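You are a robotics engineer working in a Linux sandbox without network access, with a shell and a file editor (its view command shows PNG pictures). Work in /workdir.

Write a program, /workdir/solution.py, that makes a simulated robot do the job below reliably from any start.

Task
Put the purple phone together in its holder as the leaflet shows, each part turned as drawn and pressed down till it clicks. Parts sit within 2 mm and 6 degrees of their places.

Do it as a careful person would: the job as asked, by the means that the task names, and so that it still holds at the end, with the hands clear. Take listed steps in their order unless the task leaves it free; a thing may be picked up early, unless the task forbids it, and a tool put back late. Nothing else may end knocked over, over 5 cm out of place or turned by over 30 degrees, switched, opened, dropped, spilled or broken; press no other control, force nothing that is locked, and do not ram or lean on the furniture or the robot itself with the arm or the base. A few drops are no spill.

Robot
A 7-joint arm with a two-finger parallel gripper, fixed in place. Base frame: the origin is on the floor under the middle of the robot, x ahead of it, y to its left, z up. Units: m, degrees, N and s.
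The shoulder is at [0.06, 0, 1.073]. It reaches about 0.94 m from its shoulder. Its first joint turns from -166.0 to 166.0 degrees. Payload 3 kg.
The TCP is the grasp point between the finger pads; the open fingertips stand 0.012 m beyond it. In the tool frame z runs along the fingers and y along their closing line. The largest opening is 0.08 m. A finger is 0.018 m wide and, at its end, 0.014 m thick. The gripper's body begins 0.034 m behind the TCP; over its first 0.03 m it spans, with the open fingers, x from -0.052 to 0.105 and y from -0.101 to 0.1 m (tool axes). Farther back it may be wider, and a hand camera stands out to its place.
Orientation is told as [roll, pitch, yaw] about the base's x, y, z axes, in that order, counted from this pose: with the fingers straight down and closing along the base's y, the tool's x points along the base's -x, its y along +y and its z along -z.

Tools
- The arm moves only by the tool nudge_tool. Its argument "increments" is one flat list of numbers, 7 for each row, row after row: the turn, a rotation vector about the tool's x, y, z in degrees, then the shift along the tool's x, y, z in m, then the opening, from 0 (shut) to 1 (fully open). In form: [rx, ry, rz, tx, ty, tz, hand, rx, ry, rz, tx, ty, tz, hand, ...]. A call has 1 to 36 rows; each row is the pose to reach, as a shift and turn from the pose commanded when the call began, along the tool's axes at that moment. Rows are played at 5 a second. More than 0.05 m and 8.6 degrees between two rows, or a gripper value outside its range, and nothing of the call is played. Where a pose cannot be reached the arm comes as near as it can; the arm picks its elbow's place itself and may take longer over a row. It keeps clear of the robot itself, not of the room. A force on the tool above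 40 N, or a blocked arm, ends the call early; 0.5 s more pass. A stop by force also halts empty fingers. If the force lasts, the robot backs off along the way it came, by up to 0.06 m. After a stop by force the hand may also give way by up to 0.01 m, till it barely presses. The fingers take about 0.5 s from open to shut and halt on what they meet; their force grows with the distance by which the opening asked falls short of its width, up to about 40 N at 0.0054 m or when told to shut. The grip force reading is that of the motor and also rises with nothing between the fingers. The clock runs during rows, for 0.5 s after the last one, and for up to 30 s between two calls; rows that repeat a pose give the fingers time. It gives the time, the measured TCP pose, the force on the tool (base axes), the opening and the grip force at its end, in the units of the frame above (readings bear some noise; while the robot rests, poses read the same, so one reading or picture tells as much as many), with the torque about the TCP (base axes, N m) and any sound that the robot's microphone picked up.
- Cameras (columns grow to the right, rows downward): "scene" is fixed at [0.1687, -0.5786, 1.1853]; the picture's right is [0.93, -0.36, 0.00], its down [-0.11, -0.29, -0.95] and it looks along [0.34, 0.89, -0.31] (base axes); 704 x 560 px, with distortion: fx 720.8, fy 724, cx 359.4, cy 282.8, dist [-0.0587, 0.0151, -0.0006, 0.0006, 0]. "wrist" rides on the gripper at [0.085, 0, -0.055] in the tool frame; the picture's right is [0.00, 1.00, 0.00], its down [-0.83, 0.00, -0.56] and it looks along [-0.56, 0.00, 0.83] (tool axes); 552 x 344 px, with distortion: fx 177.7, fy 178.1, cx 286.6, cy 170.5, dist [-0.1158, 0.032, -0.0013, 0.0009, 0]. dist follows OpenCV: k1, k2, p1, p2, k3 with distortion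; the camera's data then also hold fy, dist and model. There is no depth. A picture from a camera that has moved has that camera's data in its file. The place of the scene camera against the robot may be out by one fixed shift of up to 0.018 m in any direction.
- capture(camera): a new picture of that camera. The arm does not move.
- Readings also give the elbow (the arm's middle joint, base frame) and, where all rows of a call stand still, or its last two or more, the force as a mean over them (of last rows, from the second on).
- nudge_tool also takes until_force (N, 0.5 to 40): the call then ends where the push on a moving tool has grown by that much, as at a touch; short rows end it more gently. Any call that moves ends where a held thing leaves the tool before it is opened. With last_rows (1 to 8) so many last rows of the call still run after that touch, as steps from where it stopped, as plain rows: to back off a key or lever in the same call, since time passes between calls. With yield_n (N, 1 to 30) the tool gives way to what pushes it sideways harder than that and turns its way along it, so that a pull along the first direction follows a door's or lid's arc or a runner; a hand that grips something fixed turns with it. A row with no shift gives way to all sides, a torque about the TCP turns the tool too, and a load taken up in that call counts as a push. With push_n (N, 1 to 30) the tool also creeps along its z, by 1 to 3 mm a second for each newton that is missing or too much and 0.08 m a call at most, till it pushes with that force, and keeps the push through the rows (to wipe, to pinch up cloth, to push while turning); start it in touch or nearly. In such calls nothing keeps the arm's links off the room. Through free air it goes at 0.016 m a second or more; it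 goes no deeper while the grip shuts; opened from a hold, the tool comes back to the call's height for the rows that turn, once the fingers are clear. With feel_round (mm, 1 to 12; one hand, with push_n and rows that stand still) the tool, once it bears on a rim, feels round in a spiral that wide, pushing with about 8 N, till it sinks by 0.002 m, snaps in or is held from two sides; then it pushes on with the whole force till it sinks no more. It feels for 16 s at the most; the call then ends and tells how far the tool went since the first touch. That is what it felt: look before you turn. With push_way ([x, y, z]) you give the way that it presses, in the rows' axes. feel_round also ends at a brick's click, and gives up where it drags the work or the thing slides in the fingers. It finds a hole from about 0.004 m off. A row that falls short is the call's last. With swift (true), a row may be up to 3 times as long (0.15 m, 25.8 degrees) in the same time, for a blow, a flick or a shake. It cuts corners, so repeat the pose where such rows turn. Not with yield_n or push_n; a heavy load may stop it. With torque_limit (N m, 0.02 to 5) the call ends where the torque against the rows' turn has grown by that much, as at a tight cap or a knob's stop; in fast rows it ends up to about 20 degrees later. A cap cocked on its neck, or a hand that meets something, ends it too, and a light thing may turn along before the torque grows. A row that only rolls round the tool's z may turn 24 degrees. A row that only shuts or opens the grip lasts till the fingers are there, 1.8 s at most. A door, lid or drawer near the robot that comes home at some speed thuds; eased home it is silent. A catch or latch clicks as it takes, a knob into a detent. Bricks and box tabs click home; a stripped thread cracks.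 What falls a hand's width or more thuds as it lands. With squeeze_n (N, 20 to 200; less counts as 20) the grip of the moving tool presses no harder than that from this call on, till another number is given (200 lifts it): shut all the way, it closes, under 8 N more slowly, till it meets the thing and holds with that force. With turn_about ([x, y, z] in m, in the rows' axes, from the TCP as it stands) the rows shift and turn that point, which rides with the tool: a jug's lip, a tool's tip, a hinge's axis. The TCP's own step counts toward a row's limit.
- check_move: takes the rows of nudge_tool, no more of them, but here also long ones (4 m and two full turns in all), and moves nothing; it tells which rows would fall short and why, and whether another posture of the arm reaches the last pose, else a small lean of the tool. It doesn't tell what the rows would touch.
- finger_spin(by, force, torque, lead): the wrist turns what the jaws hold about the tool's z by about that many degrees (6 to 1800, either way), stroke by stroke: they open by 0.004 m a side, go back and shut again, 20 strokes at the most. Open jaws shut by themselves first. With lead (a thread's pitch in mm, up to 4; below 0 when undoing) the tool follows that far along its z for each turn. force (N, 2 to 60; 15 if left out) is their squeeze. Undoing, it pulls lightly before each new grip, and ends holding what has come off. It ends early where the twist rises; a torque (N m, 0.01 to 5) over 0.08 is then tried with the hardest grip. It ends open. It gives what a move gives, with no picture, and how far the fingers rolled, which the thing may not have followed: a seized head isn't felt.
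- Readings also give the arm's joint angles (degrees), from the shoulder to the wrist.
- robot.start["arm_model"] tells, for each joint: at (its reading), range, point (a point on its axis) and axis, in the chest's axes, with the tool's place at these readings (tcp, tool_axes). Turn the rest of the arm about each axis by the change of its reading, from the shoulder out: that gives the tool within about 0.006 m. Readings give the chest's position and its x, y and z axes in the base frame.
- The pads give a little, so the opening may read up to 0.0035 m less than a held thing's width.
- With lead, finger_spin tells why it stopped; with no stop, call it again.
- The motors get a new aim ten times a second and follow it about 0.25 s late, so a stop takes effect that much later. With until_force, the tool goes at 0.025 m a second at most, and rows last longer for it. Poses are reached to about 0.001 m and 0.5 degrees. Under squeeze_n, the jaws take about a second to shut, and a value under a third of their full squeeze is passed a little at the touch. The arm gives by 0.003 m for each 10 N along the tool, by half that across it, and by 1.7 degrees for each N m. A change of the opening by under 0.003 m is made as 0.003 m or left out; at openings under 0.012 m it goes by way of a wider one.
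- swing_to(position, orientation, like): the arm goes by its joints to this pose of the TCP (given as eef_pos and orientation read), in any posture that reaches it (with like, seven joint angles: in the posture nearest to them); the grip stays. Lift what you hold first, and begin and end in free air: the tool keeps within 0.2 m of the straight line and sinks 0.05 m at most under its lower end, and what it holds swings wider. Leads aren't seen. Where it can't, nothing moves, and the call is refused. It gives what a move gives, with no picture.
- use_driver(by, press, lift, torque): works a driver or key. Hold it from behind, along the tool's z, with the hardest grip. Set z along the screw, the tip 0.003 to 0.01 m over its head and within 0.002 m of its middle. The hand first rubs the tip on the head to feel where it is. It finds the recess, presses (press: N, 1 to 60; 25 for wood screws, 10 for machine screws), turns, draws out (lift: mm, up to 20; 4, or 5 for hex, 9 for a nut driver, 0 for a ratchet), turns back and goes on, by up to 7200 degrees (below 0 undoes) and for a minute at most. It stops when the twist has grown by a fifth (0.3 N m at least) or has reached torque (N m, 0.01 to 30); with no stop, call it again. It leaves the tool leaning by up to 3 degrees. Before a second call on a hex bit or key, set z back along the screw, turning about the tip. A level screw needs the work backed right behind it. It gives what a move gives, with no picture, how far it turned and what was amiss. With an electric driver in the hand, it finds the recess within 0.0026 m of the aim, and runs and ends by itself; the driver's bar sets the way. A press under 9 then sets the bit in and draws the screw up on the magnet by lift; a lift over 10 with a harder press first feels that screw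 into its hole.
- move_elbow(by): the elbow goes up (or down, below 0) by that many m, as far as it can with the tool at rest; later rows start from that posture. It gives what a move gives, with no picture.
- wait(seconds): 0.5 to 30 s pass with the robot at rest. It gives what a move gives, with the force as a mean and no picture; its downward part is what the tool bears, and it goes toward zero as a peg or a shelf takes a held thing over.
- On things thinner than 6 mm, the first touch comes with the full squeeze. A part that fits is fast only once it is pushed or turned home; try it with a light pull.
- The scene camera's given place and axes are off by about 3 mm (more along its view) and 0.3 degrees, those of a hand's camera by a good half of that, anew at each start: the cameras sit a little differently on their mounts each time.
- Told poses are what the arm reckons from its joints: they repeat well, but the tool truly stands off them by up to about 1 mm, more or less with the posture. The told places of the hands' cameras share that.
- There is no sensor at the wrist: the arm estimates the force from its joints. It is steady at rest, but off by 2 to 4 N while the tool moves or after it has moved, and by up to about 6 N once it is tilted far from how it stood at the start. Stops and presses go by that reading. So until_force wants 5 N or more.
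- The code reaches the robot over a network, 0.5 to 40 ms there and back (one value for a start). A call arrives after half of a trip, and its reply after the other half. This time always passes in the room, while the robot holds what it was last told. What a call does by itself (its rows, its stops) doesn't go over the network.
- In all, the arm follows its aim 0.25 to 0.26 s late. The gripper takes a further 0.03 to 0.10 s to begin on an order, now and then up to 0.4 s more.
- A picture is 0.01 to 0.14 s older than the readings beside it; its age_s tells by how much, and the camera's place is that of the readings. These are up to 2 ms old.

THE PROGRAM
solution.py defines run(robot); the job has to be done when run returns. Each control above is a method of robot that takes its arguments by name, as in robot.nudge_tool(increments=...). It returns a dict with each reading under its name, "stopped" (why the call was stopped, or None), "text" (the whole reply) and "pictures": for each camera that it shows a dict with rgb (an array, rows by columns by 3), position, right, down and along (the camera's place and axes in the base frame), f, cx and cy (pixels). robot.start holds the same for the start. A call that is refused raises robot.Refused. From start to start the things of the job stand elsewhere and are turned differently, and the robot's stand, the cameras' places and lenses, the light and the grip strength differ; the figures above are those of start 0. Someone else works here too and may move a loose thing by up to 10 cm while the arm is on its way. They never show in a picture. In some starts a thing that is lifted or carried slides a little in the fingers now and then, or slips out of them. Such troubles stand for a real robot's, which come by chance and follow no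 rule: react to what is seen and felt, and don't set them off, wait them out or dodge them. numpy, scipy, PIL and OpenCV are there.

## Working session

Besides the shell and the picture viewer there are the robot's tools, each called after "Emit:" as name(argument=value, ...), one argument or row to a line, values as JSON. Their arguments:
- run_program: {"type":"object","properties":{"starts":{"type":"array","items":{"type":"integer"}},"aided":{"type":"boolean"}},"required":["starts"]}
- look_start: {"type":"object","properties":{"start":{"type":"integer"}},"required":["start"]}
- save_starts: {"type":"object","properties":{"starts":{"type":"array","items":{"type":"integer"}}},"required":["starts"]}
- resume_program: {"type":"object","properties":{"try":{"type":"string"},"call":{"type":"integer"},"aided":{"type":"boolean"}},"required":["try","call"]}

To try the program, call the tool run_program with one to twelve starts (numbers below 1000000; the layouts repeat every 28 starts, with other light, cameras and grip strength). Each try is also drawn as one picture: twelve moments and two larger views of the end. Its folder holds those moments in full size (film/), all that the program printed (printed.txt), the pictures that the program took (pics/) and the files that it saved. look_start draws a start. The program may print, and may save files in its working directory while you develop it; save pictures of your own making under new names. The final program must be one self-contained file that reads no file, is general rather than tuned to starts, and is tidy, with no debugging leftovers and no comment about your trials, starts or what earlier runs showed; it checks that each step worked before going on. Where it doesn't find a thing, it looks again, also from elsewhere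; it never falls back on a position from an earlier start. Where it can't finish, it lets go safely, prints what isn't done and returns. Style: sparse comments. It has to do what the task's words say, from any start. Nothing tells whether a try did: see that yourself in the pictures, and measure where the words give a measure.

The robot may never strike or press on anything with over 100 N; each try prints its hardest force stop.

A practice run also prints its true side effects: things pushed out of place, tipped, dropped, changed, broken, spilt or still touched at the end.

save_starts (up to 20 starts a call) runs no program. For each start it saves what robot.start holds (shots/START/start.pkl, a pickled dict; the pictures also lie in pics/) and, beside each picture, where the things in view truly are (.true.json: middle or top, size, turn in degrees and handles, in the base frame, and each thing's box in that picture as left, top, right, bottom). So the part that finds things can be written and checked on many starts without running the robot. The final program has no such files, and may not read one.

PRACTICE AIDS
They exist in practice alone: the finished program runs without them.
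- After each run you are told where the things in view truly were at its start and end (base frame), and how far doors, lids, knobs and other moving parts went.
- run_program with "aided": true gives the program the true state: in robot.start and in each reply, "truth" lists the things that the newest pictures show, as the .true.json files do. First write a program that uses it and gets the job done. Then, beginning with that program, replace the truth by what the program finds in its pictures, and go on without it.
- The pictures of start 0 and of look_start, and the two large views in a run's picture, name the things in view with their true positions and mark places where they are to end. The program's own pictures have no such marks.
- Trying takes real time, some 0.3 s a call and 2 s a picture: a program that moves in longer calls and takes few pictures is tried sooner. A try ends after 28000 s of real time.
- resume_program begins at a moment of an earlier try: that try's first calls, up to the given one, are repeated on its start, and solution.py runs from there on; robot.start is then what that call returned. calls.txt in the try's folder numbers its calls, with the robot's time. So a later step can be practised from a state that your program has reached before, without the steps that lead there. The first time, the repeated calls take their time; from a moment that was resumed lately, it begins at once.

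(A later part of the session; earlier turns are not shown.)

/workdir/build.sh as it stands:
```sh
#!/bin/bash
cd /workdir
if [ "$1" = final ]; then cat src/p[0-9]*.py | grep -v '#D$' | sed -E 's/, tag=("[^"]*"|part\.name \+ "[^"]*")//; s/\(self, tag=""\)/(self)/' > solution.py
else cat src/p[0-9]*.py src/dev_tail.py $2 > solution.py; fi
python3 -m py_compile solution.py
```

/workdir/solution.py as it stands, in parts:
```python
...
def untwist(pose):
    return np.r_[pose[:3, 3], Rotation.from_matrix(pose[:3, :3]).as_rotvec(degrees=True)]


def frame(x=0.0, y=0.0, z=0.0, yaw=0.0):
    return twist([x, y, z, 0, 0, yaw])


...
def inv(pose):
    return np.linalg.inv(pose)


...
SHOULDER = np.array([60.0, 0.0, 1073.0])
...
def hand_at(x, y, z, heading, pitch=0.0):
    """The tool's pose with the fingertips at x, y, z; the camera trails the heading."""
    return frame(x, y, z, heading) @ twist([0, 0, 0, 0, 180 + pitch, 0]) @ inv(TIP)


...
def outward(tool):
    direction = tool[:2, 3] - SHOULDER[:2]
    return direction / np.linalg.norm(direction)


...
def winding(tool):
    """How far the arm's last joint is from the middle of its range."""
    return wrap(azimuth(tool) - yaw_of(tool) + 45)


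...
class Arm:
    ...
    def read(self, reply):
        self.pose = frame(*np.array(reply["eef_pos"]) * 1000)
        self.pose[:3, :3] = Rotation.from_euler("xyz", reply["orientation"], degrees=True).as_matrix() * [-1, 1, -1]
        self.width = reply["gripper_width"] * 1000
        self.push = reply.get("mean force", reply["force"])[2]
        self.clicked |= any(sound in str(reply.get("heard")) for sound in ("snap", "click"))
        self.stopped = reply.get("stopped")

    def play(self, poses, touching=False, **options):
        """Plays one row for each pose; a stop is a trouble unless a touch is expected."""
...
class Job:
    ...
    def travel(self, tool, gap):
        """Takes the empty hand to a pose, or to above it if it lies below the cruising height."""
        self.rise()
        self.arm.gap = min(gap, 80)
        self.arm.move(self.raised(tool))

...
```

```bash
cd /workdir && sed -n 286,410p src/p6_job.py
```

```text
        return max(found, key=lambda reading: reading[0])

    def on_bench(self, spot):
        """Whether a spot is in this kit's part of the table, short of the leaflet and of the other kits."""
        x, y, _ = (inv(self.phone) @ spot)[:3, 3]
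        return x > -370 and y < 220

    def sightings(self, part, skin, views, around, reach):
        """Places that look like the part in wide views, likeliest first."""
        swarm, spots = self.swarm(skin, views, around, reach), []
        peaks = [peak for witness in swarm.witnesses for peak in witness.peaks(part.size)]
        for spot, _ in sorted(peaks, key=lambda peak: -peak[1]):
            fresh = all(apart(spot, other) > 4 + part.size for other in spots)
            if fresh and apart(spot, around) < reach and self.on_bench(spot):
                spots.append(spot @ frame(yaw=yaw_of(self.phone)))
        poses = sorted((swarm.search(spot, 4 + 0.6 * part.size, 1200) for spot in spots[:10]), key=swarm.rate)[::-1]
        log("  sightings", [(*xyz(inv(self.phone) @ p)[:2].round().tolist(), round(swarm.rate(p), 2)) for p in poses[:5]], truth(self, part, self.phone))  #D
        return [(pose @ frame(*skin.middle), swarm.rate(pose)) for pose in poses]

    def leads(self, part, skin, wide_views):
        """Places worth a close look: what the wide views show, where the part was or belongs, then the whole table."""
        last = self.arm.last_shut @ TIP
        seen = self.sightings(part, skin, wide_views, self.phone, 480)
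        yield from [spot for spot, likely in seen[:4] if likely > 0.1]
        yield from (at_height(spot, self.phone[2, 3]) for spot in (last, self.post(part), self.seat(part)))
        yield from [spot for spot, _ in seen[:7]]
        grid = [self.phone @ frame(x, y, POST_TOP) for x, y in SEARCH_GRID]
        for area in sorted(grid, key=lambda area: apart(area, last)):
            seen = self.sightings(part, skin, self.overviews([area]), area, 120)
            yield from [spot for spot, likely in seen[:2] if likely > 0.25]

    def hunt(self, part):
        """Finds a part that is not on its post; gives how it lies and its pose."""
        skin, expected, self.left_at = Skin(part.shape), self.left_at, None
        self.find_mat("small")
        if expected is not None:
            score, pose = self.inspect(part, skin, expected, [])
            log("  weighed", score, tilt_of(pose), truth(self, part, frame(*apply(pose, skin.middle), yaw_of(pose))))  #D
            if score > 0.6:
                return part.lying_at(pose)
        self.find_mat("large")
        wide_views = self.overviews(self.lookouts(part))
        best, best_score, tried = None, 0.2, []
        for lead in self.leads(part, skin, wide_views):
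            if all(apart(lead, other) > 8 + 0.6 * part.size for other in tried):
                tried.append(lead)
                score, pose = self.inspect(part, skin, lead, wide_views)
                score -= 0.15 * sum(apart(pose, miss) < 5 + part.size / 2 for miss in self.misses)
                log("  weighed", score, tilt_of(pose), truth(self, part, frame(*apply(pose, skin.middle), yaw_of(pose))))  #D
                if score > best_score:
                    best, best_score = pose, score
                if best_score > max(0.75 - 0.07 * len(tried), 0.35):
                    break
        if best is None:
            raise NotFound(f"the {part.name} was not found")
        return part.lying_at(part.nearest_twin(best, yaw_of(self.seat(part)) + part.rest[2] / 2))

    # ---- handling a part

    def usual_grip(self, part, pose):
        """The hand upright if the arm reaches that far, else leaning as little as will do."""
        x, y, z, heading = part.grip
        leeway = 33 if part.width > 60 else 0
        tools = [pose @ hand_at(x - leeway * pitch / 24, y, z, heading, pitch)
                 for pitch in sorted(range(-24, 25, 3), key=abs)]
        tool = min(tools, key=lambda tool: max(stretch(tool), REACH))
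        if leeway and stretch(tool) > FULL_REACH:  # by its near end, and higher so as to clear the holder's guides
            tool = pose @ hand_at(56, y, 1.7, heading, -24)
        return tool

    def grip_choices(self, part, pose):
        """Ways to stand the fingers astride a stray part, level with its top, each with what speaks against it."""
        x, y, *sides, _, _, top, _ = part.body
        if tilt_of(pose) < 1 and not part.tumbled:
            yield frame(z=top - part.grip[2]) @ self.usual_grip(part, pose), part.width, 0.0
        far = stretch(levelled(pose) @ hand_at(0, 0, top, 0)) > REACH - part.size
        awry = tilt_of(pose @ twist(part.upright)) > 25
        pitches = (0, -12, -24, 24) if far else (0, -15, 24) if awry else (0,)
        for heading, pitch in product((0, 90, 180, 270), pitches):
            length, width = sides[::-1] if heading % 180 else sides
            most = min(length / 2 + (6 if part.is_card else 4.5), 36)
            roll = np.clip(np.degrees(np.arcsin((pose @ frame(yaw=heading))[2, 1])), -14, 14)
            for shift, share in product(np.linspace(-most, most, 15), (0, 0.4, 0.7, 1) if abs(roll) > 4 else (0,)):
                inner = np.clip(shift + 7 * np.sign(pitch), min(2 - length / 2, 0), max(length / 2 - 2, 0))
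                spot = levelled(pose @ frame(x, y, top, heading) @ frame(inner)) @ twist([0, 0, 0, share * roll, 0, 0])
                tool = spot @ hand_at(0, 0, 0, 0, pitch) @ frame(inner - shift)
                held = inv(tool) @ pose @ twist(part.upright)
                askew = abs(winding(self.post(part) @ inv(held))) > 135  # it could not go back square on its post
                cost = 0.6 + (shift / most) ** 2 + abs(pitch) / 40 + 2.2 * askew
                if awry:
                    release, upward = righting(part, held)
                    cost -= 2 * (upward > 0.1) + 3 * max(upward, 0) + (release in POST_PITCHES)
                if width < 70:
                    yield tool, width, cost

    def free_grip(self, part, pose, relief, daring=0.0):
        """The grip on a stray part in which the fingers reach furthest down its sides; `daring` varies the choice."""
        best, best_score = None, -np.inf
        for tool, width, cost in self.grip_choices(part, pose):
            soles, wide_soles = (apply(tool, sole_points(width + 5, margin)) for margin in (1.2, 4))
            x, y, _ = apply(inv(pose), soles).T
            if abs(winding(tool)) > 135 or stretch(tool) > FULL_REACH or any(
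                    outline_distance(x, y, layer).min() < 0 for layer in part.shape if layer[5] == 0):
                continue
            sink = width / 2 * abs((inv(tool) @ pose)[1, 2])
            wanted = min(part.body[6] - (-2 if part.tumbled else part.grip[2]), 15 - 2 * sink)
            bite, safe_bite = (min(relief.clearance(points) - sink, wanted) for points in (soles, wide_soles))
            score = min(bite, 3) + 0.3 * np.clip(safe_bite, 0, 3) - cost - 0.1 * sink
            score += daring * self.arm.dice.random()
            if score > best_score and bite > (2.3 if part.is_card else 0.6):
                best_score = score
                best = Grip(tool @ frame(z=bite + sink), width, bite + 2 * sink, bite < wanted, cost == 0)
        return best

    def drags(self, part, pose, relief):
        """Straight ways to drag the part under the shut fingers, as far as it has room and does not tip."""
        square = self.mats[part.mat] if pose[2, 3] > relief.table + 2 and apart(pose, self.phone) > 120 else self.phone
        top, outline = levelled(pose @ frame(*part.body[:2], part.body[6])), apply(pose, part.footprint)
        sunk, soles = np.minimum(outline[:, 2] - relief.under(outline), 0), sole_points(0, 1.5)
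        for bearing in yaw_of(square) + np.arange(0, 360, 45):
            course = frame(*top[:3, 3], bearing)
            steps = np.arange(300)[:, None, None] * course[:3, 0]
            tips = relief.under(top[:3, 3] + 2.6 * course[:3, 0] + steps)[:, 0] < relief.under(top[:3, 3]) - 1
            for turn in {0, wrap(bearing - yaw_of(pose), 180) * part.is_card}:
                spin = top @ frame(yaw=turn) @ inv(top)
```

```bash
cd /workdir && ./build.sh final && rm -rf src_v10 && cp -r src src_v10 && python3 -m pyflakes solution.py 2>&1 | head; grep -n "log(\|truth\|keep(" solution.py | head; wc -l solution.py
```

```text
python3.13: No module named pyflakes
361:    levels = 200 * np.log((rgb + 25) / 90)
599:    r, g, b = np.moveaxis(np.log((rgb + 45) / (np.clip(rgb, low * light, high * light) + 45)), -1, 0)
1543 solution.py
```

Emit:
run_program(
  starts=[26,27,323,328,308,309,310,311,312,313,314,315],
)

```text
start 26: the program ran to its end; ended at 1078 s after 890 calls; force stops 1, the hardest at 40 N; side effects: none; picture: runs/075_start26/film.png
truly, at the start (base frame, m): phone chassis middle [0.022, 0.727, 0.755], turned -56.0 degrees; logic board middle [0.1, 0.78, 0.753], turned -56.0 degrees; port board middle [0.399, 0.559, 0.753], turned -55.0 degrees; selfie camera middle [0.429, 0.515, 0.753], turned -55.0 degrees; ear speaker middle [0.46, 0.47, 0.753], turned -55.0 degrees; headphone module middle [0.491, 0.426, 0.753], turned -55.0 degrees; speaker block middle [0.357, 0.531, 0.754], turned -55.0 degrees; coin motor middle [0.388, 0.486, 0.753], turned -55.0 degrees; wide camera middle [0.419, 0.442, 0.753], turned -55.0 degrees; zoom camera middle [0.45, 0.397, 0.753], turned -55.0 degrees; square shield middle [0.315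, 0.501, 0.752], turned -55.0 degrees; long shield middle [0.345, 0.456, 0.752], turned -55.0 degrees; micro sim middle [0.376, 0.412, 0.751], turned -55.0 degrees; memory card middle [0.407, 0.368, 0.751], turned -55.0 degrees; link board middle [0.272, 0.471, 0.752], turned -55.0 degrees; pouch battery middle [0.465, 0.572, 0.753], turned -55.0 degrees
truly, at the end (base frame, m): phone chassis middle [0.293, 0.661, 0.758], turned -45.0 degrees; back shell middle [0.293, 0.661, 0.761], turned -45.0 degrees; camera bezel middle [0.255, 0.684, 0.764], turned -45.0 degrees; large parts rest middle [0.098, 0.779, 0.748], turned -56.0 degrees; phone leaflet middle [0.474, 0.867, 0.873], turned -53.0 degrees; small parts rest middle [0.407, 0.466, 0.748], turned -55.0 degrees; port cover middle [0.06, 0.979, 0.754], turned 45.0 degrees; power bank top middle [-0.02, 0.939, 0.756], turned -45.0 degrees; plus plate middle [-0.08, 0.879, 0.752], turned -45.0 degrees

start 27: the program ran to its end; ended at 1691 s after 1225 calls; force stops 0; side effects: none; picture: runs/075_start27/film.png
truly, at the start (base frame, m): phone chassis middle [0.447, 0.504, 0.755], turned -90.0 degrees; logic board middle [0.541, 0.504, 0.753], turned -90.0 degrees; port board middle [0.546, 0.077, 0.753], turned -91.0 degrees; selfie camera middle [0.546, 0.023, 0.753], turned -91.0 degrees; ear speaker middle [0.545, -0.031, 0.753], turned -91.0 degrees; headphone module middle [0.545, -0.085, 0.753], turned -91.0 degrees; speaker block middle [0.496, 0.077, 0.754], turned -91.0 degrees; coin motor middle [0.496, 0.023, 0.753], turned -91.0 degrees; wide camera middle [0.495, -0.031, 0.753], turned -91.0 degrees; zoom camera middle [0.495, -0.085, 0.753], turned -91.0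 degrees; square shield middle [0.444, 0.078, 0.752], turned -91.0 degrees; long shield middle [0.444, 0.024, 0.752], turned -91.0 degrees; micro sim middle [0.443, -0.03, 0.751], turned -91.0 degrees; memory card middle [0.443, -0.084, 0.751], turned -91.0 degrees; link board middle [0.392, 0.078, 0.752], turned -91.0 degrees; pouch battery middle [0.608, 0.049, 0.753], turned -91.0 degrees
truly, at the end (base frame, m): phone chassis middle [0.575, 0.26, 0.758], turned -90.0 degrees; logic board middle [0.575, 0.264, 0.758], turned -90.0 degrees; port board middle [0.56, 0.202, 0.758], turned -91.0 degrees; speaker block middle [0.583, 0.202, 0.759], turned -91.0 degrees; coin motor middle [0.599, 0.202, 0.758], turned -90.0 degrees; wide camera middle [0.556, 0.303, 0.76], turned -90.0 degrees; zoom camera middle [0.572, 0.303, 0.76], turned -90.0 degrees; square shield middle [0.592, 0.303, 0.759], turned -90.0 degrees; long shield middle [0.554, 0.275, 0.759], turned -90.0 degrees; micro sim middle [0.554, 0.248, 0.76], turned -91.0 degrees; memory card middle [0.554, 0.23, 0.76], turned -91.0 degrees; link board middle [0.554, 0.211, 0.759], turned -90.0 degrees; pouch battery middle [0.584, 0.251, 0.758], turned -90.0 degrees; charging coil middle [0.584, 0.251, 0.761], turned -91.0 degrees; antenna cover middle [0.575, 0.321, 0.759], turned 90.0 degrees; back shell middle [0.637, 0.504, 0.754], turned -90.0 degrees
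Stopped: stopped in row 3: the force on the tool changed by as much as was asked; the commanded pose now lies on the row's line, as far along as the tool got. Not fitted: back shell, camera bezel.

start 323: the program ran to its end; ended at 1575 s after 1150 calls; force stops 0; side effects: none; picture: runs/075_start323/film.png
truly, at the start (base frame, m): phone chassis middle [0.476, 0.607, 0.755], turned -82.0 degrees; logic board middle [0.569, 0.621, 0.753], turned -82.0 degrees; port board middle [0.61, 0.218, 0.753], turned -92.0 degrees; selfie camera middle [0.608, 0.164, 0.753], turned -92.0 degrees; ear speaker middle [0.607, 0.11, 0.753], turned -92.0 degrees; headphone module middle [0.605, 0.056, 0.753], turned -92.0 degrees; speaker block middle [0.56, 0.22, 0.754], turned -92.0 degrees; coin motor middle [0.558, 0.166, 0.753], turned -92.0 degrees; wide camera middle [0.557, 0.112, 0.753], turned -92.0 degrees; zoom camera middle [0.555, 0.058, 0.753], turned -92.0 degrees; square shield middle [0.508, 0.221, 0.752], turned -92.0 degrees; long shield middle [0.506, 0.167, 0.752], turned -92.0 degrees; micro sim middle [0.505, 0.113, 0.751], turned -92.0 degrees; memory card middle [0.503, 0.059, 0.751], turned -92.0 degrees; link board middle [0.456, 0.223, 0.752], turned -92.0 degrees; pouch battery middle [0.671, 0.189, 0.753], turned -92.0 degrees
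truly, at the end (base frame, m): phone chassis middle [0.625, 0.41, 0.758], turned -90.0 degrees; back shell middle [0.625, 0.41, 0.761], turned -90.0 degrees; camera bezel middle [0.614, 0.453, 0.764], turned -89.0 degrees; large parts rest middle [0.531, 0.616, 0.748], turned -82.0 degrees; phone leaflet middle [0.873, 0.482, 0.873], turned -89.0 degrees; small parts rest middle [0.562, 0.139, 0.748], turned -92.0 degrees; port cover middle [0.685, 0.8, 0.754], turned 0.0 degrees; power bank top middle [0.6, 0.828, 0.756], turned -90.0 degrees; plus plate middle [0.515, 0.828, 0.752], turned -90.0 degrees

start 328: the program ran to its end; ended at 5735 s after 2836 calls; force stops 1, the hardest at 40 N; side effects: none; picture: runs/075_start328/film.png
truly, at the start (base frame, m): phone chassis middle [0.465, 0.604, 0.755], turned -79.0 degrees; logic board middle [0.557, 0.621, 0.753], turned -79.0 degrees; port board middle [0.562, 0.226, 0.753], turned -93.0 degrees; selfie camera middle [0.559, 0.172, 0.753], turned -93.0 degrees; ear speaker middle [0.557, 0.118, 0.753], turned -93.0 degrees; headphone module middle [0.554, 0.064, 0.753], turned -93.0 degrees; speaker block middle [0.512, 0.229, 0.754], turned -93.0 degrees; wide camera middle [0.507, 0.121, 0.753], turned -93.0 degrees; zoom camera middle [0.504, 0.067, 0.753], turned -93.0 degrees; square shield middle [0.46, 0.231, 0.752], turned -93.0 degrees; long shield middle [0.458, 0.177, 0.752], turned -93.0 degrees; micro sim middle [0.455, 0.123, 0.751], turned -93.0 degrees; memory card middle [0.452, 0.069, 0.751], turned -93.0 degrees; link board middle [0.408, 0.234, 0.752], turned -93.0 degrees; pouch battery middle [0.623, 0.196, 0.753], turned -93.0 degrees; charging coil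 middle [0.617, 0.088, 0.752], turned -93.0 degrees
truly, at the end (base frame, m): phone chassis middle [0.575, 0.409, 0.758], turned -90.0 degrees; logic board middle [0.575, 0.413, 0.758], turned -90.0 degrees; port board middle [0.56, 0.352, 0.758], turned -91.0 degrees; selfie camera middle [0.559, 0.471, 0.758], turned -90.0 degrees; ear speaker middle [0.575, 0.471, 0.758], turned -90.0 degrees; headphone module middle [0.591, 0.471, 0.758], turned -90.0 degrees; speaker block middle [0.583, 0.351, 0.759], turned -91.0 degrees; coin motor middle [0.599, 0.352, 0.758], turned -90.0 degrees; wide camera middle [0.556, 0.452, 0.76], turned -91.0 degrees; zoom camera middle [0.572, 0.452, 0.76], turned -90.0 degrees; square shield middle [0.592, 0.453, 0.759], turned -91.0 degrees; long shield middle [0.554, 0.424, 0.759], turned -91.0 degrees; micro sim middle [0.554, 0.398, 0.76], turned -89.0 degrees; memory card middle [0.554, 0.379, 0.76], turned -90.0 degrees; link board middle [0.554, 0.361, 0.759], turned -91.0 degrees; pouch battery middle [0.584, 0.4, 0.758], turned -90.0 degrees
Stopped: the antenna cover was not found. Not fitted: antenna cover, charging coil, back shell, camera bezel.

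start 308: the program ran to its end; ended at 1112 s after 899 calls; force stops 1, the hardest at 40 N; side effects: none; picture: runs/075_start308/film.png
truly, at the start (base frame, m): phone chassis middle [0.483, 0.607, 0.755], turned -93.0 degrees; logic board middle [0.577, 0.601, 0.753], turned -93.0 degrees; port board middle [0.617, 0.216, 0.753], turned -85.0 degrees; selfie camera middle [0.622, 0.163, 0.753], turned -85.0 degrees; ear speaker middle [0.626, 0.109, 0.753], turned -85.0 degrees; headphone module middle [0.63, 0.055, 0.753], turned -85.0 degrees; speaker block middle [0.567, 0.212, 0.754], turned -85.0 degrees; coin motor middle [0.572, 0.158, 0.753], turned -85.0 degrees; wide camera middle [0.576, 0.105, 0.753], turned -85.0 degrees; zoom camera middle [0.581, 0.051, 0.753], turned -85.0 degrees; square shield middle [0.516, 0.208, 0.752], turned -85.0 degrees; long shield middle [0.52, 0.154, 0.752], turned -85.0 degrees; micro sim middle [0.524, 0.1, 0.751], turned -85.0 degrees; memory card middle [0.529, 0.047, 0.751], turned -85.0 degrees; link board middle [0.464, 0.204, 0.752], turned -85.0 degrees; pouch battery middle [0.681, 0.194, 0.753], turned -85.0 degrees
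truly, at the end (base frame, m): phone chassis middle [0.625, 0.359, 0.758], turned -90.0 degrees; back shell middle [0.625, 0.359, 0.761], turned -90.0 degrees; camera bezel middle [0.615, 0.402, 0.764], turned -90.0 degrees; large parts rest middle [0.575, 0.601, 0.748], turned -93.0 degrees; phone leaflet middle [0.893, 0.279, 0.873], turned -98.0 degrees; small parts rest middle [0.578, 0.132, 0.748], turned -85.0 degrees; port cover middle [0.685, 0.75, 0.754], turned 0.0 degrees; power bank top middle [0.6, 0.778, 0.756], turned -90.0 degrees; plus plate middle [0.515, 0.778, 0.752], turned -90.0 degrees

start 309: the program ran to its end; ended at 1007 s after 836 calls; force stops 3, the hardest at 40 N; side effects: none; picture: runs/075_start309/film.png
truly, at the start (base frame, m): phone chassis middle [0.473, 0.525, 0.755], turned -95.0 degrees; logic board middle [0.567, 0.516, 0.753], turned -95.0 degrees; port board middle [0.652, 0.129, 0.753], turned -86.0 degrees; selfie camera middle [0.656, 0.076, 0.753], turned -86.0 degrees; ear speaker middle [0.66, 0.022, 0.753], turned -86.0 degrees; headphone module middle [0.665, -0.032, 0.753], turned -86.0 degrees; speaker block middle [0.602, 0.126, 0.754], turned -86.0 degrees; coin motor middle [0.606, 0.072, 0.753], turned -86.0 degrees; wide camera middle [0.611, 0.018, 0.753], turned -86.0 degrees; zoom camera middle [0.615, -0.036, 0.753], turned -86.0 degrees; square shield middle [0.55, 0.121, 0.752], turned -86.0 degrees; long shield middle [0.555, 0.068, 0.752], turned -86.0 degrees; micro sim middle [0.559, 0.014, 0.751], turned -86.0 degrees; memory card middle [0.563, -0.04, 0.751], turned -86.0 degrees; link board middle [0.499, 0.117, 0.752], turned -86.0 degrees; pouch battery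 middle [0.716, 0.107, 0.753], turned -86.0 degrees
truly, at the end (base frame, m): phone chassis middle [0.625, 0.31, 0.758], turned -90.0 degrees; back shell middle [0.625, 0.31, 0.761], turned -90.0 degrees; camera bezel middle [0.614, 0.353, 0.764], turned -90.0 degrees; large parts rest middle [0.565, 0.517, 0.748], turned -95.0 degrees; phone leaflet middle [0.902, 0.228, 0.873], turned -94.0 degrees; small parts rest middle [0.613, 0.045, 0.748], turned -86.0 degrees; port cover middle [0.685, 0.7, 0.754], turned 0.0 degrees; power bank top middle [0.6, 0.728, 0.756], turned -90.0 degrees; plus plate middle [0.515, 0.728, 0.752], turned -90.0 degrees

start 310: the program ran to its end; ended at 1179 s after 939 calls; force stops 0; side effects: none; picture: runs/075_start310/film.png
truly, at the start (base frame, m): phone chassis middle [0.064, 0.657, 0.755], turned -36.0 degrees; logic board middle [0.12, 0.733, 0.753], turned -36.0 degrees; port board middle [0.42, 0.491, 0.753], turned -40.0 degrees; selfie camera middle [0.461, 0.456, 0.753], turned -40.0 degrees; ear speaker middle [0.503, 0.422, 0.753], turned -40.0 degrees; headphone module middle [0.545, 0.387, 0.753], turned -40.0 degrees; speaker block middle [0.388, 0.452, 0.754], turned -40.0 degrees; coin motor middle [0.43, 0.418, 0.753], turned -40.0 degrees; wide camera middle [0.471, 0.383, 0.753], turned -40.0 degrees; zoom camera middle [0.513, 0.349, 0.753], turned -40.0 degrees; square shield middle [0.355, 0.412, 0.752], turned -40.0 degrees; long shield middle [0.396, 0.377, 0.752], turned -40.0 degrees; micro sim middle [0.438, 0.343, 0.751], turned -40.0 degrees; memory card middle [0.48, 0.309, 0.751], turned -40.0 degrees; link board middle [0.322, 0.372, 0.752], turned -40.0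 degrees; pouch battery middle [0.48, 0.521, 0.753], turned -40.0 degrees
truly, at the end (base frame, m): phone chassis middle [0.294, 0.59, 0.758], turned -45.0 degrees; back shell middle [0.294, 0.59, 0.761], turned -45.0 degrees; camera bezel middle [0.256, 0.613, 0.764], turned -45.0 degrees; large parts rest middle [0.119, 0.731, 0.748], turned -36.0 degrees; phone leaflet middle [0.446, 0.847, 0.873], turned -53.0 degrees; small parts rest middle [0.453, 0.403, 0.748], turned -40.0 degrees; port cover middle [0.06, 0.909, 0.754], turned 45.0 degrees; power bank top middle [-0.02, 0.868, 0.756], turned -45.0 degrees; plus plate middle [-0.08, 0.808, 0.752], turned -45.0 degrees

start 311: the program ran to its end; ended at 1165 s after 941 calls; force stops 2, the hardest at 40 N; side effects: none; picture: runs/075_start311/film.png
truly, at the start (base frame, m): phone chassis middle [0.499, 0.538, 0.755], turned -88.0 degrees; logic board middle [0.593, 0.541, 0.753], turned -88.0 degrees; port board middle [0.621, 0.146, 0.753], turned -96.0 degrees; selfie camera middle [0.615, 0.092, 0.753], turned -96.0 degrees; ear speaker middle [0.609, 0.038, 0.753], turned -96.0 degrees; headphone module middle [0.603, -0.015, 0.753], turned -96.0 degrees; speaker block middle [0.571, 0.151, 0.754], turned -96.0 degrees; coin motor middle [0.565, 0.098, 0.753], turned -96.0 degrees; wide camera middle [0.559, 0.044, 0.753], turned -96.0 degrees; zoom camera middle [0.553, -0.01, 0.753], turned -96.0 degrees; square shield middle [0.52, 0.157, 0.752], turned -96.0 degrees; long shield middle [0.514, 0.104, 0.752], turned -96.0 degrees; micro sim middle [0.508, 0.05, 0.751], turned -96.0 degrees; memory card middle [0.502, -0.004, 0.751], turned -96.0 degrees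; link board middle [0.468, 0.163, 0.752], turned -96.0 degrees; pouch battery middle [0.68, 0.112, 0.753], turned -96.0 degrees
truly, at the end (base frame, m): phone chassis middle [0.625, 0.31, 0.758], turned -90.0 degrees; back shell middle [0.625, 0.31, 0.761], turned -90.0 degrees; camera bezel middle [0.614, 0.353, 0.764], turned -89.0 degrees; large parts rest middle [0.591, 0.541, 0.748], turned -88.0 degrees; phone leaflet middle [0.909, 0.243, 0.873], turned -105.0 degrees; small parts rest middle [0.567, 0.072, 0.748], turned -97.0 degrees; port cover middle [0.685, 0.7, 0.754], turned 0.0 degrees; power bank top middle [0.6, 0.728, 0.756], turned -90.0 degrees; plus plate middle [0.515, 0.728, 0.752], turned -90.0 degrees

start 312: the program ran to its end; ended at 2002 s after 1077 calls; force stops 2, the hardest at 40 N; side effects: none; picture: runs/075_start312/film.png
truly, at the start (base frame, m): phone chassis middle [-0.002, 0.665, 0.755], turned -37.0 degrees; logic board middle [0.054, 0.74, 0.753], turned -37.0 degrees; port board middle [0.342, 0.496, 0.753], turned -57.0 degrees; selfie camera middle [0.371, 0.451, 0.753], turned -57.0 degrees; ear speaker middle [0.4, 0.406, 0.753], turned -57.0 degrees; headphone module middle [0.43, 0.36, 0.753], turned -57.0 degrees; speaker block middle [0.3, 0.469, 0.754], turned -57.0 degrees; coin motor middle [0.329, 0.424, 0.753], turned -57.0 degrees; wide camera middle [0.358, 0.378, 0.753], turned -57.0 degrees; zoom camera middle [0.388, 0.333, 0.753], turned -57.0 degrees; square shield middle [0.256, 0.441, 0.752], turned -57.0 degrees; long shield middle [0.285, 0.395, 0.752], turned -57.0 degrees; micro sim middle [0.315, 0.35, 0.751], turned -57.0 degrees; memory card middle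 [0.344, 0.305, 0.751], turned -57.0 degrees; link board middle [0.212, 0.412, 0.752], turned -57.0 degrees; pouch battery middle [0.408, 0.507, 0.753], turned -57.0 degrees
truly, at the end (base frame, m): phone chassis middle [0.223, 0.59, 0.758], turned -45.0 degrees; logic board middle [0.22, 0.593, 0.758], turned -45.0 degrees; port board middle [0.253, 0.539, 0.758], turned -45.0 degrees; ear speaker middle [0.179, 0.634, 0.758], turned -45.0 degrees; headphone module middle [0.191, 0.645, 0.758], turned -44.0 degrees; speaker block middle [0.27, 0.555, 0.759], turned -46.0 degrees; coin motor middle [0.28, 0.566, 0.758], turned -45.0 degrees; wide camera middle [0.179, 0.607, 0.76], turned -46.0 degrees; zoom camera middle [0.19, 0.618, 0.76], turned -45.0 degrees; square shield middle [0.204, 0.633, 0.759], turned -45.0 degrees; long shield middle [0.289, 0.402, 0.752], turned -57.0 degrees; micro sim middle [0.319, 0.356, 0.751], turned -57.0 degrees; memory card middle [0.309, 0.502, 0.743], turned -125.0 degrees; link board middle [0.215, 0.418, 0.752], turned -56.0 degrees; pouch battery middle [0.41, 0.515, 0.753], turned -56.0 degrees; charging coil middle [0.47, 0.425, 0.752], turned -57.0 degrees
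Stopped: stopped in row 7: the force on the tool changed by as much as was asked; the commanded pose now lies on the row's line, as far along as the tool got. Not fitted: memory card, micro sim, long shield, link board, pouch battery, antenna cover, charging coil, back shell, camera bezel.

start 313: the program ran to its end; ended at 1146 s after 898 calls; force stops 0; side effects: none; picture: runs/075_start313/film.png
truly, at the start (base frame, m): phone chassis middle [0.05, 0.674, 0.755], turned -32.0 degrees; logic board middle [0.099, 0.754, 0.753], turned -32.0 degrees; port board middle [0.353, 0.502, 0.753], turned -45.0 degrees; selfie camera middle [0.391, 0.463, 0.753], turned -45.0 degrees; ear speaker middle [0.428, 0.425, 0.753], turned -45.0 degrees; headphone module middle [0.466, 0.386, 0.753], turned -45.0 degrees; speaker block middle [0.317, 0.467, 0.754], turned -45.0 degrees; coin motor middle [0.355, 0.428, 0.753], turned -45.0 degrees; wide camera middle [0.393, 0.39, 0.753], turned -45.0 degrees; zoom camera middle [0.431, 0.351, 0.753], turned -45.0 degrees; square shield middle [0.28, 0.43, 0.752], turned -45.0 degrees; long shield middle [0.318, 0.392, 0.752], turned -45.0 degrees; micro sim middle [0.356, 0.353, 0.751], turned -45.0 degrees; memory card middle [0.394, 0.315, 0.751], turned -45.0 degrees; link board middle [0.243, 0.394, 0.752], turned -45.0 degrees; pouch battery middle [0.416, 0.526, 0.753], turned -45.0 degrees
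truly, at the end (base frame, m): phone chassis middle [0.258, 0.626, 0.758], turned -45.0 degrees; back shell middle [0.258, 0.626, 0.761], turned -45.0 degrees; camera bezel middle [0.22, 0.648, 0.764], turned -45.0 degrees; large parts rest middle [0.098, 0.752, 0.748], turned -32.0 degrees; phone leaflet middle [0.37, 0.908, 0.873], turned -43.0 degrees; small parts rest middle [0.377, 0.411, 0.748], turned -46.0 degrees; port cover middle [0.025, 0.944, 0.754], turned 45.0 degrees; power bank top middle [-0.055, 0.904, 0.756], turned -45.0 degrees; plus plate middle [-0.115, 0.844, 0.752], turned -45.0 degrees

start 314: the program ran to its end; ended at 1123 s after 913 calls; force stops 0; side effects: none; picture: runs/075_start314/film.png
truly, at the start (base frame, m): phone chassis middle [0.02, 0.676, 0.755], turned -45.0 degrees; logic board middle [0.087, 0.742, 0.753], turned -45.0 degrees; port board middle [0.379, 0.507, 0.753], turned -45.0 degrees; selfie camera middle [0.417, 0.469, 0.753], turned -45.0 degrees; ear speaker middle [0.455, 0.431, 0.753], turned -45.0 degrees; headphone module middle [0.494, 0.393, 0.753], turned -45.0 degrees; speaker block middle [0.344, 0.471, 0.754], turned -45.0 degrees; coin motor middle [0.382, 0.433, 0.753], turned -45.0 degrees; wide camera middle [0.42, 0.395, 0.753], turned -45.0 degrees; zoom camera middle [0.459, 0.357, 0.753], turned -45.0 degrees; square shield middle [0.307, 0.434, 0.752], turned -45.0 degrees; long shield middle [0.345, 0.396, 0.752], turned -45.0 degrees; micro sim middle [0.384, 0.358, 0.751], turned -45.0 degrees; memory card middle [0.422, 0.32, 0.751], turned -45.0 degrees; link board middle [0.27, 0.397, 0.752], turned -45.0 degrees; pouch battery middle [0.442, 0.532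, 0.753], turned -45.0 degrees
truly, at the end (base frame, m): phone chassis middle [0.258, 0.626, 0.758], turned -45.0 degrees; back shell middle [0.258, 0.626, 0.761], turned -45.0 degrees; camera bezel middle [0.22, 0.648, 0.764], turned -44.0 degrees; large parts rest middle [0.085, 0.741, 0.748], turned -45.0 degrees; phone leaflet middle [0.438, 0.823, 0.873], turned -46.0 degrees; small parts rest middle [0.404, 0.417, 0.748], turned -45.0 degrees; port cover middle [0.025, 0.944, 0.754], turned 45.0 degrees; power bank top middle [-0.055, 0.904, 0.756], turned -45.0 degrees; plus plate middle [-0.115, 0.844, 0.752], turned -45.0 degrees

start 315: the program ran to its end; ended at 1386 s after 1070 calls; force stops 0; side effects: none; picture: runs/075_start315/film.png
truly, at the start (base frame, m): phone chassis middle [0.062, 0.706, 0.755], turned -50.0 degrees; logic board middle [0.134, 0.766, 0.753], turned -50.0 degrees; port board middle [0.439, 0.504, 0.753], turned -47.0 degrees; selfie camera middle [0.476, 0.464, 0.753], turned -47.0 degrees; ear speaker middle [0.513, 0.424, 0.753], turned -47.0 degrees; headphone module middle [0.549, 0.385, 0.753], turned -47.0 degrees; speaker block middle [0.403, 0.47, 0.754], turned -47.0 degrees; coin motor middle [0.439, 0.43, 0.753], turned -47.0 degrees; wide camera middle [0.476, 0.39, 0.753], turned -47.0 degrees; zoom camera middle [0.513, 0.351, 0.753], turned -47.0 degrees; square shield middle [0.365, 0.434, 0.752], turned -47.0 degrees; long shield middle [0.401, 0.395, 0.752], turned -47.0 degrees; micro sim middle [0.438, 0.355, 0.751], turned -47.0 degrees; memory card middle [0.475, 0.315, 0.751], turned -47.0 degrees; link board middle [0.326, 0.399, 0.752], turned -47.0 degrees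; pouch battery middle [0.503, 0.526, 0.753], turned -47.0 degrees
truly, at the end (base frame, m): phone chassis middle [0.329, 0.626, 0.758], turned -45.0 degrees; back shell middle [0.329, 0.626, 0.761], turned -45.0 degrees; camera bezel middle [0.291, 0.649, 0.764], turned -44.0 degrees; large parts rest middle [0.133, 0.764, 0.748], turned -50.0 degrees; phone leaflet middle [0.564, 0.807, 0.873], turned -39.0 degrees; small parts rest middle [0.461, 0.413, 0.748], turned -47.0 degrees; port cover middle [0.095, 0.944, 0.754], turned 45.0 degrees; power bank top middle [0.016, 0.904, 0.756], turned -45.0 degrees; plus plate middle [-0.045, 0.844, 0.752], turned -45.0 degrees
```

```bash
cd /workdir && ls runs/075_start27 && ls runs/075_start27/pics | tail -5 && wc -l runs/075_start27/calls.txt && tail -60 runs/075_start27/calls.txt | cut -c1-260
```

```text
calls.txt
film
film.png
pics
printed.txt
solution.py
993_wrist.png
995_wrist.json
995_wrist.png
997_wrist.json
997_wrist.png
1225 runs/075_start27/calls.txt
1166 1573.3 s nudge_tool
1167 1574.4 s nudge_tool
1168 1575.5 s nudge_tool
1169 1576.6 s nudge_tool
1170 1577.7 s nudge_tool
1171 1578.8 s nudge_tool
1172 1579.9 s nudge_tool
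1173 1581.0 s nudge_tool
1174 1582.1 s nudge_tool
1175 1583.2 s nudge_tool
1176 1586.8 s nudge_tool
1177 1587.7 s nudge_tool
1178 1590.4 s nudge_tool
1179 1590.4 s capture
1180 1593.6 s nudge_tool
1181 1593.7 s capture
1182 1597.9 s nudge_tool
1183 1597.9 s capture
1184 1599.5 s nudge_tool
1185 1599.5 s capture
1186 1600.7 s nudge_tool
1187 1600.8 s capture
1188 1601.5 s nudge_tool
1189 1601.5 s capture
1190 1602.2 s nudge_tool
1191 1602.2 s capture
1192 1612.3 s nudge_tool
1193 1612.3 s capture
1194 1614.2 s nudge_tool
1195 1614.2 s capture
1196 1617.3 s nudge_tool
1197 1617.3 s capture
1198 1635.0 s nudge_tool
1199 1636.5 s nudge_tool
1200 1637.4 s nudge_tool
1201 1640.5 s nudge_tool
1202 1640.5 s capture
1203 1643.8 s nudge_tool
1204 1643.8 s capture
1205 1648.1 s nudge_tool
1206 1648.1 s capture
1207 1649.8 s nudge_tool
1208 1649.8 s capture
1209 1651.1 s nudge_tool
1210 1651.1 s capture
1211 1651.8 s nudge_tool
1212 1651.8 s capture
1213 1652.5 s nudge_tool
1214 1652.5 s capture
1215 1662.5 s nudge_tool
1216 1662.5 s capture
1217 1664.4 s nudge_tool
1218 1664.4 s capture
1219 1667.5 s nudge_tool
1220 1667.5 s capture
1221 1685.7 s nudge_tool
1222 1686.8 s nudge_tool
1223 1688.7 s nudge_tool
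1224 1689.4 s nudge_tool
1225 1691.1 s nudge_tool
```

View /workdir/runs/075_start27/film.png

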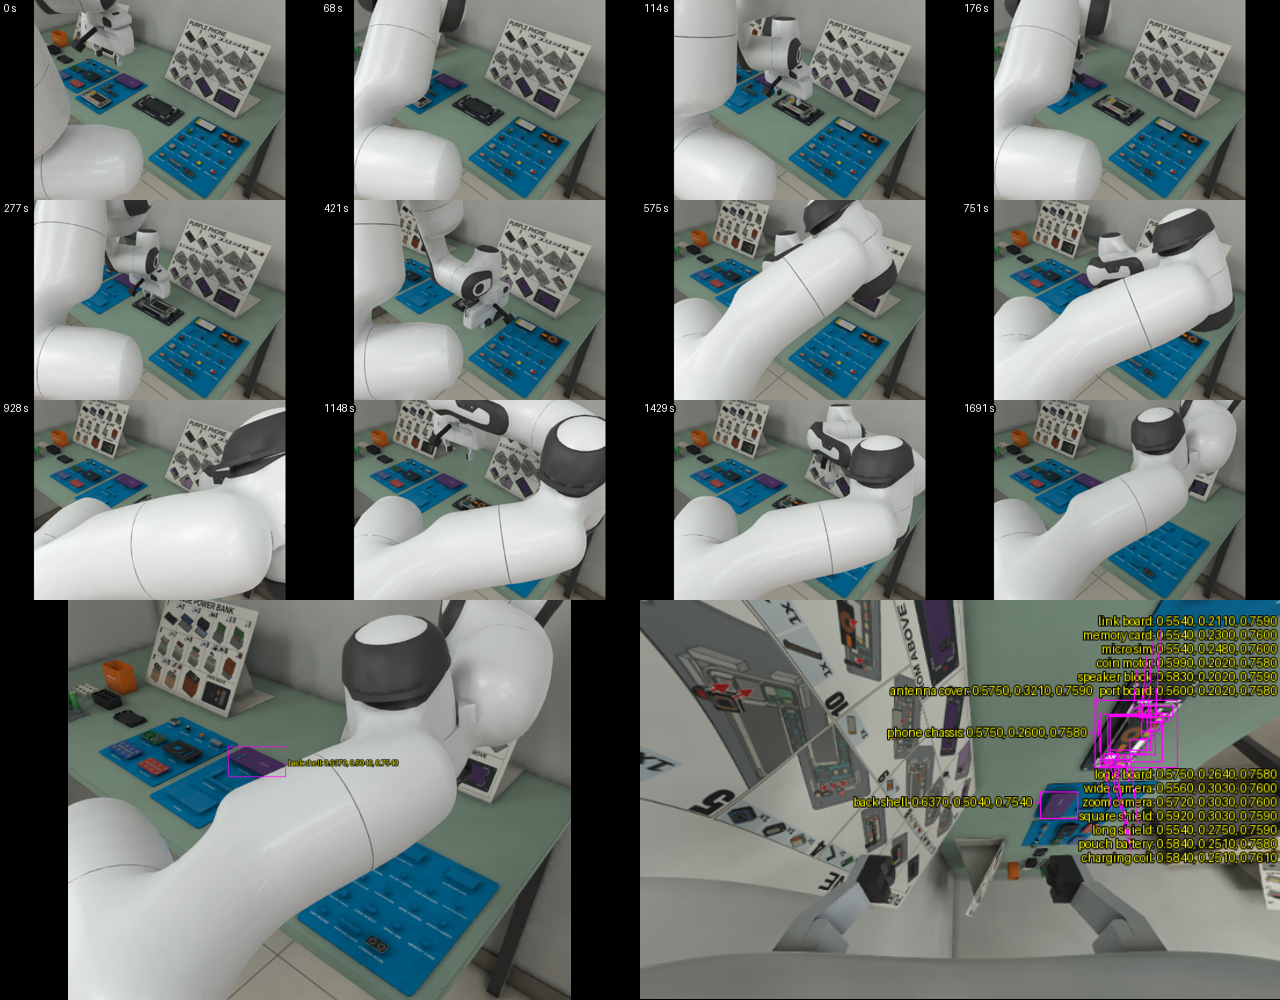

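View /workdir/runs/075_start312/film.png

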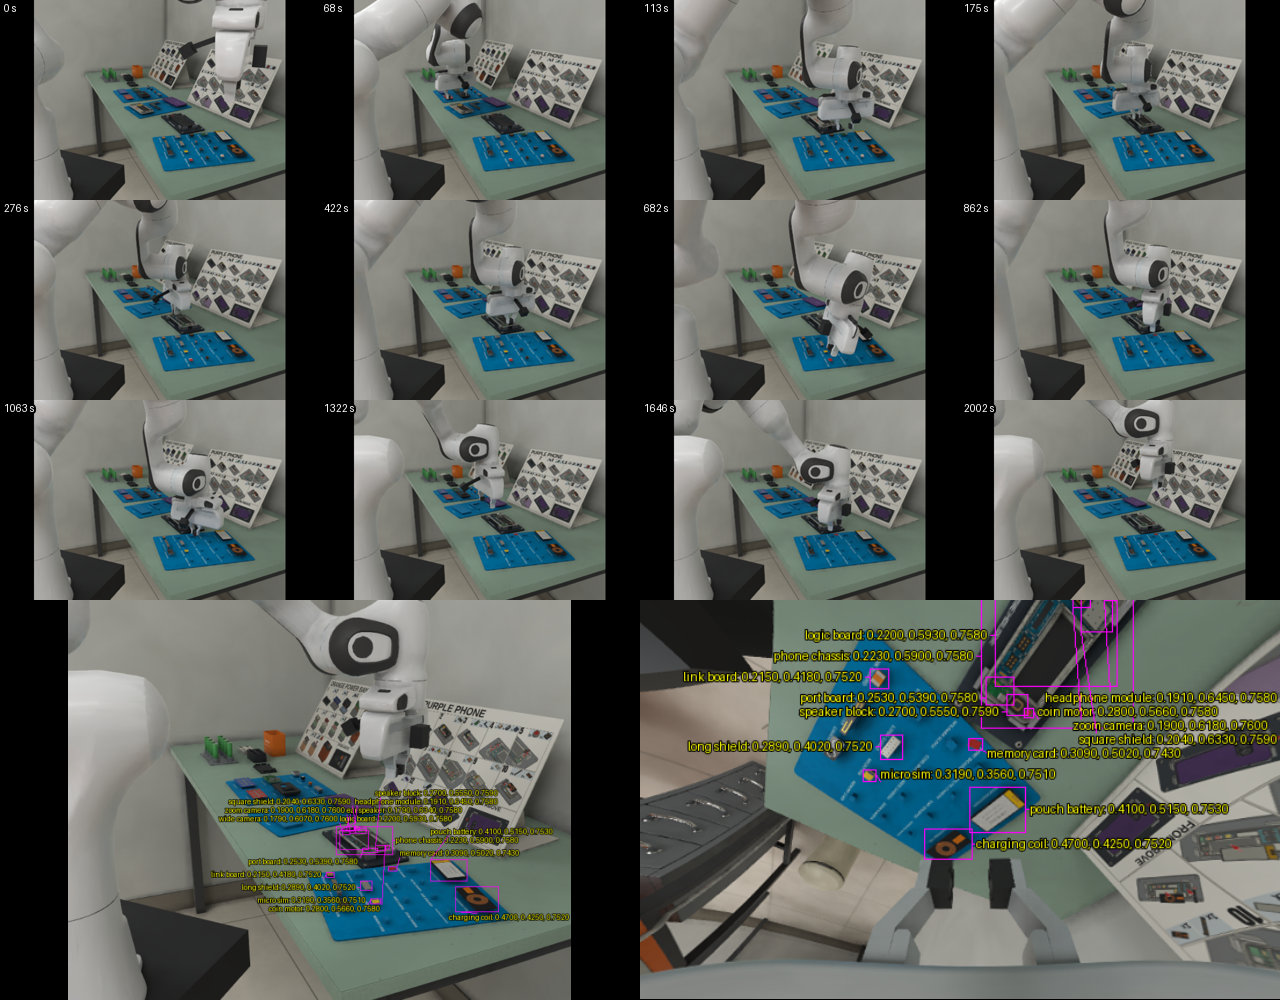

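View /workdir/runs/075_start328/film.png

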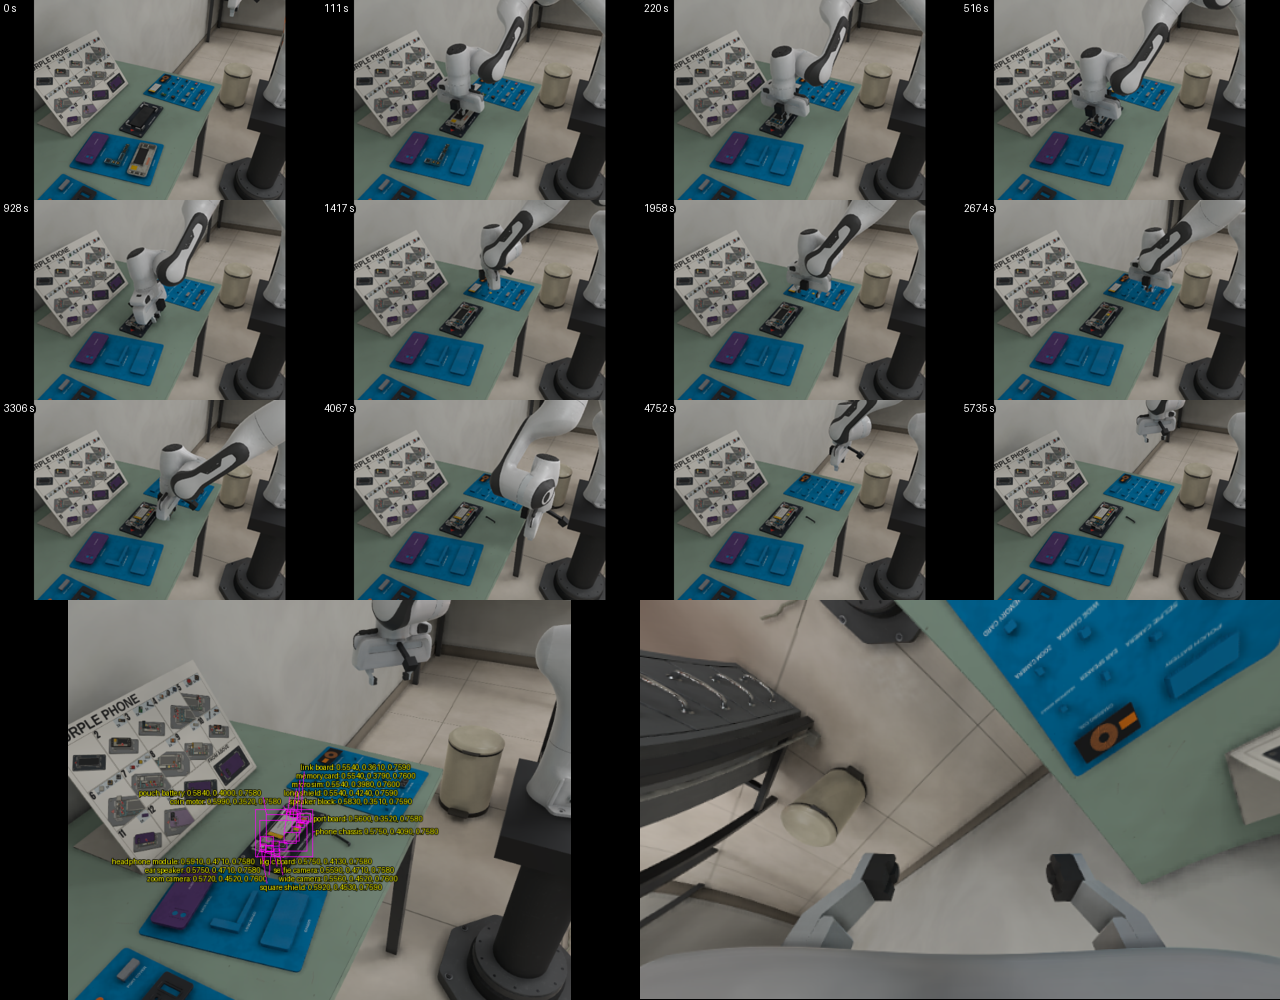

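```bash
cd /workdir && cat pics_sheet.py; cat runs/075_start27/pics/997_wrist.json; grep -l "move_elbow\|swing_to" *.py src*/*.py | head -20; grep -n "elbow" arm*.py ex*.py x*.py | head -20; tail -c 600 runs/075_start312/printed.txt
```

```text
import sys,glob,cv2,numpy as np,re
run,lo,hi=sys.argv[1],int(sys.argv[2]),int(sys.argv[3]); n=int(sys.argv[4]) if len(sys.argv)>4 else 4; step=int(sys.argv[5]) if len(sys.argv)>5 else 1
t={int(l.split()[0]):l.split()[1] for l in open(f'runs/{run}/calls.txt') if l[0].isdigit()}
fs=sorted((int(re.search(r'(\d+)_wrist',f)[1]),f) for f in glob.glob(f'runs/{run}/pics/*_wrist.png'))
fs=[(k,f) for k,f in fs if lo<=k<=hi][::step]; ims=[]; w=1600//n
for k,f in fs:
    im=cv2.imread(f); im=(255*(im/255)**(1/1.4)).astype(np.uint8); im=cv2.resize(im,(w,w*344//552),interpolation=cv2.INTER_AREA); cv2.putText(im,f'{k} {t.get(k)}',(3,14),0,.5,(0,255,255),1); ims.append(im)
while len(ims)%n: ims.append(ims[0]*0)
cv2.imwrite('tmp/sheet.png',np.vstack([np.hstack(ims[k:k+n]) for k in range(0,len(ims),n)])); print(len(fs))
{"position": [0.5076, 0.4229, 0.9086], "right": [-0.0059, 1.0, 0.0023], "down": [0.8259, 0.0035, 0.5638], "along": [0.5638, 0.0051, -0.8259], "f": 177.7, "cx": 286.6, "cy": 170.5, "fy": 178.1, "dist": [-0.1158, 0.032, -0.0013, 0.0009, 0], "model": "radial", "age_s": 0.105}arm1.py:12:        extra=[l for l in o['text'].split('\n') if l.split(':')[0] not in ('clock','eef_pos','orientation','force','mean force','ft_torque','gripper_width','grip_force','joint angles','elbow','chest position','chest axes') and not l.startswith(('joints allow','stopped in row'))]
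Stopped: stopped in row 7: the force on the tool changed by as much as was asked; the commanded pose now lies on the row's line, as far along as the tool got. Not fitted: memory card, micro sim, long shield, link board, pouch battery, antenna cover, charging coil, back shell, camera bezel.
```

```bash
cd /workdir && cp solution.py tmp/final_075.py && cat > x37.py <<'EOF'


def run(robot):
    job = Job(robot); arm = job.arm
    job.phone = frame(575, 260, 754, -90)
    def show(tag):
        r = arm.reply
        e = np.array(r["elbow"]) * 1000 - SHOULDER
        o = outward(arm.pose)
        print(tag, r["clock"], np.round(r["joint angles"]), r["elbow"], "side", round(o[0] * e[1] - o[1] * e[0]), "lag", np.round(untwist(inv(arm.aim) @ arm.pose), 2), "wind", round(winding(arm.pose)), r["force"], round(arm.width, 1))
    job.travel(job.phone @ hand_at(0, 0, 0, 180), 30); show("at")
    for by in (-0.15, 0.5, 0.5):
        arm.read(robot.move_elbow(by=by)); show(f"elbow {by}"); print(arm.reply["text"][-200:])
        arm.play([arm.aim] * 2, touching=True); show(" still")
    for k in range(4):
        for x, y, h in ((250, -80, 180), (250, -100, 90), (0, -25, 90), (300, -130, 45), (0, 0, 180)):
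            job.travel(job.phone @ hand_at(x, y, 0, h), 30)
        show("loop")
    arm.read(robot.move_elbow(by=0.5)); show("up"); print(arm.reply["text"][-200:])
    arm.play([arm.aim] * 2, touching=True); show(" still")
    job.travel(job.phone @ hand_at(-240, 40, 0, 180), 30); show("far")
    arm.read(robot.move_elbow(by=0.5)); show("up"); print(arm.reply["text"][-200:])
EOF
./build.sh dev x37.py; tail -40 runs/075_start312/calls.txt | awk '{printf "%s:%s:%s ", $1,$2,substr($4,1,1)}'; echo; python3 pics_sheet.py 075_start312 600 1077 8 3
```

```text
1038:1902.0:n 1039:1903.1:n 1040:1904.2:n 1041:1905.3:n 1042:1908.2:n 1043:1909.5:n 1044:1914.7:n 1045:1914.7:c 1046:1920.1:n 1047:1920.1:c 1048:1922.0:n 1049:1922.0:c 1050:1925.1:n 1051:1925.2:c 1052:1946.8:n 1053:1948.7:n 1054:1949.6:n 1055:1950.7:n 1056:1951.8:n 1057:1952.9:n 1058:1954.0:n 1059:1955.1:n 1060:1956.2:n 1061:1957.3:n 1062:1961.2:n 1063:1962.5:n 1064:1965.0:n 1065:1965.0:c 1066:1970.5:n 1067:1970.5:c 1068:1972.4:n 1069:1972.4:c 1070:1975.5:n 1071:1975.5:c 1072:1995.5:n 1073:1997.3:n 1074:1998.2:n 1075:1999.3:n 1076:2000.3:n 1077:2002.0:n 
44
```

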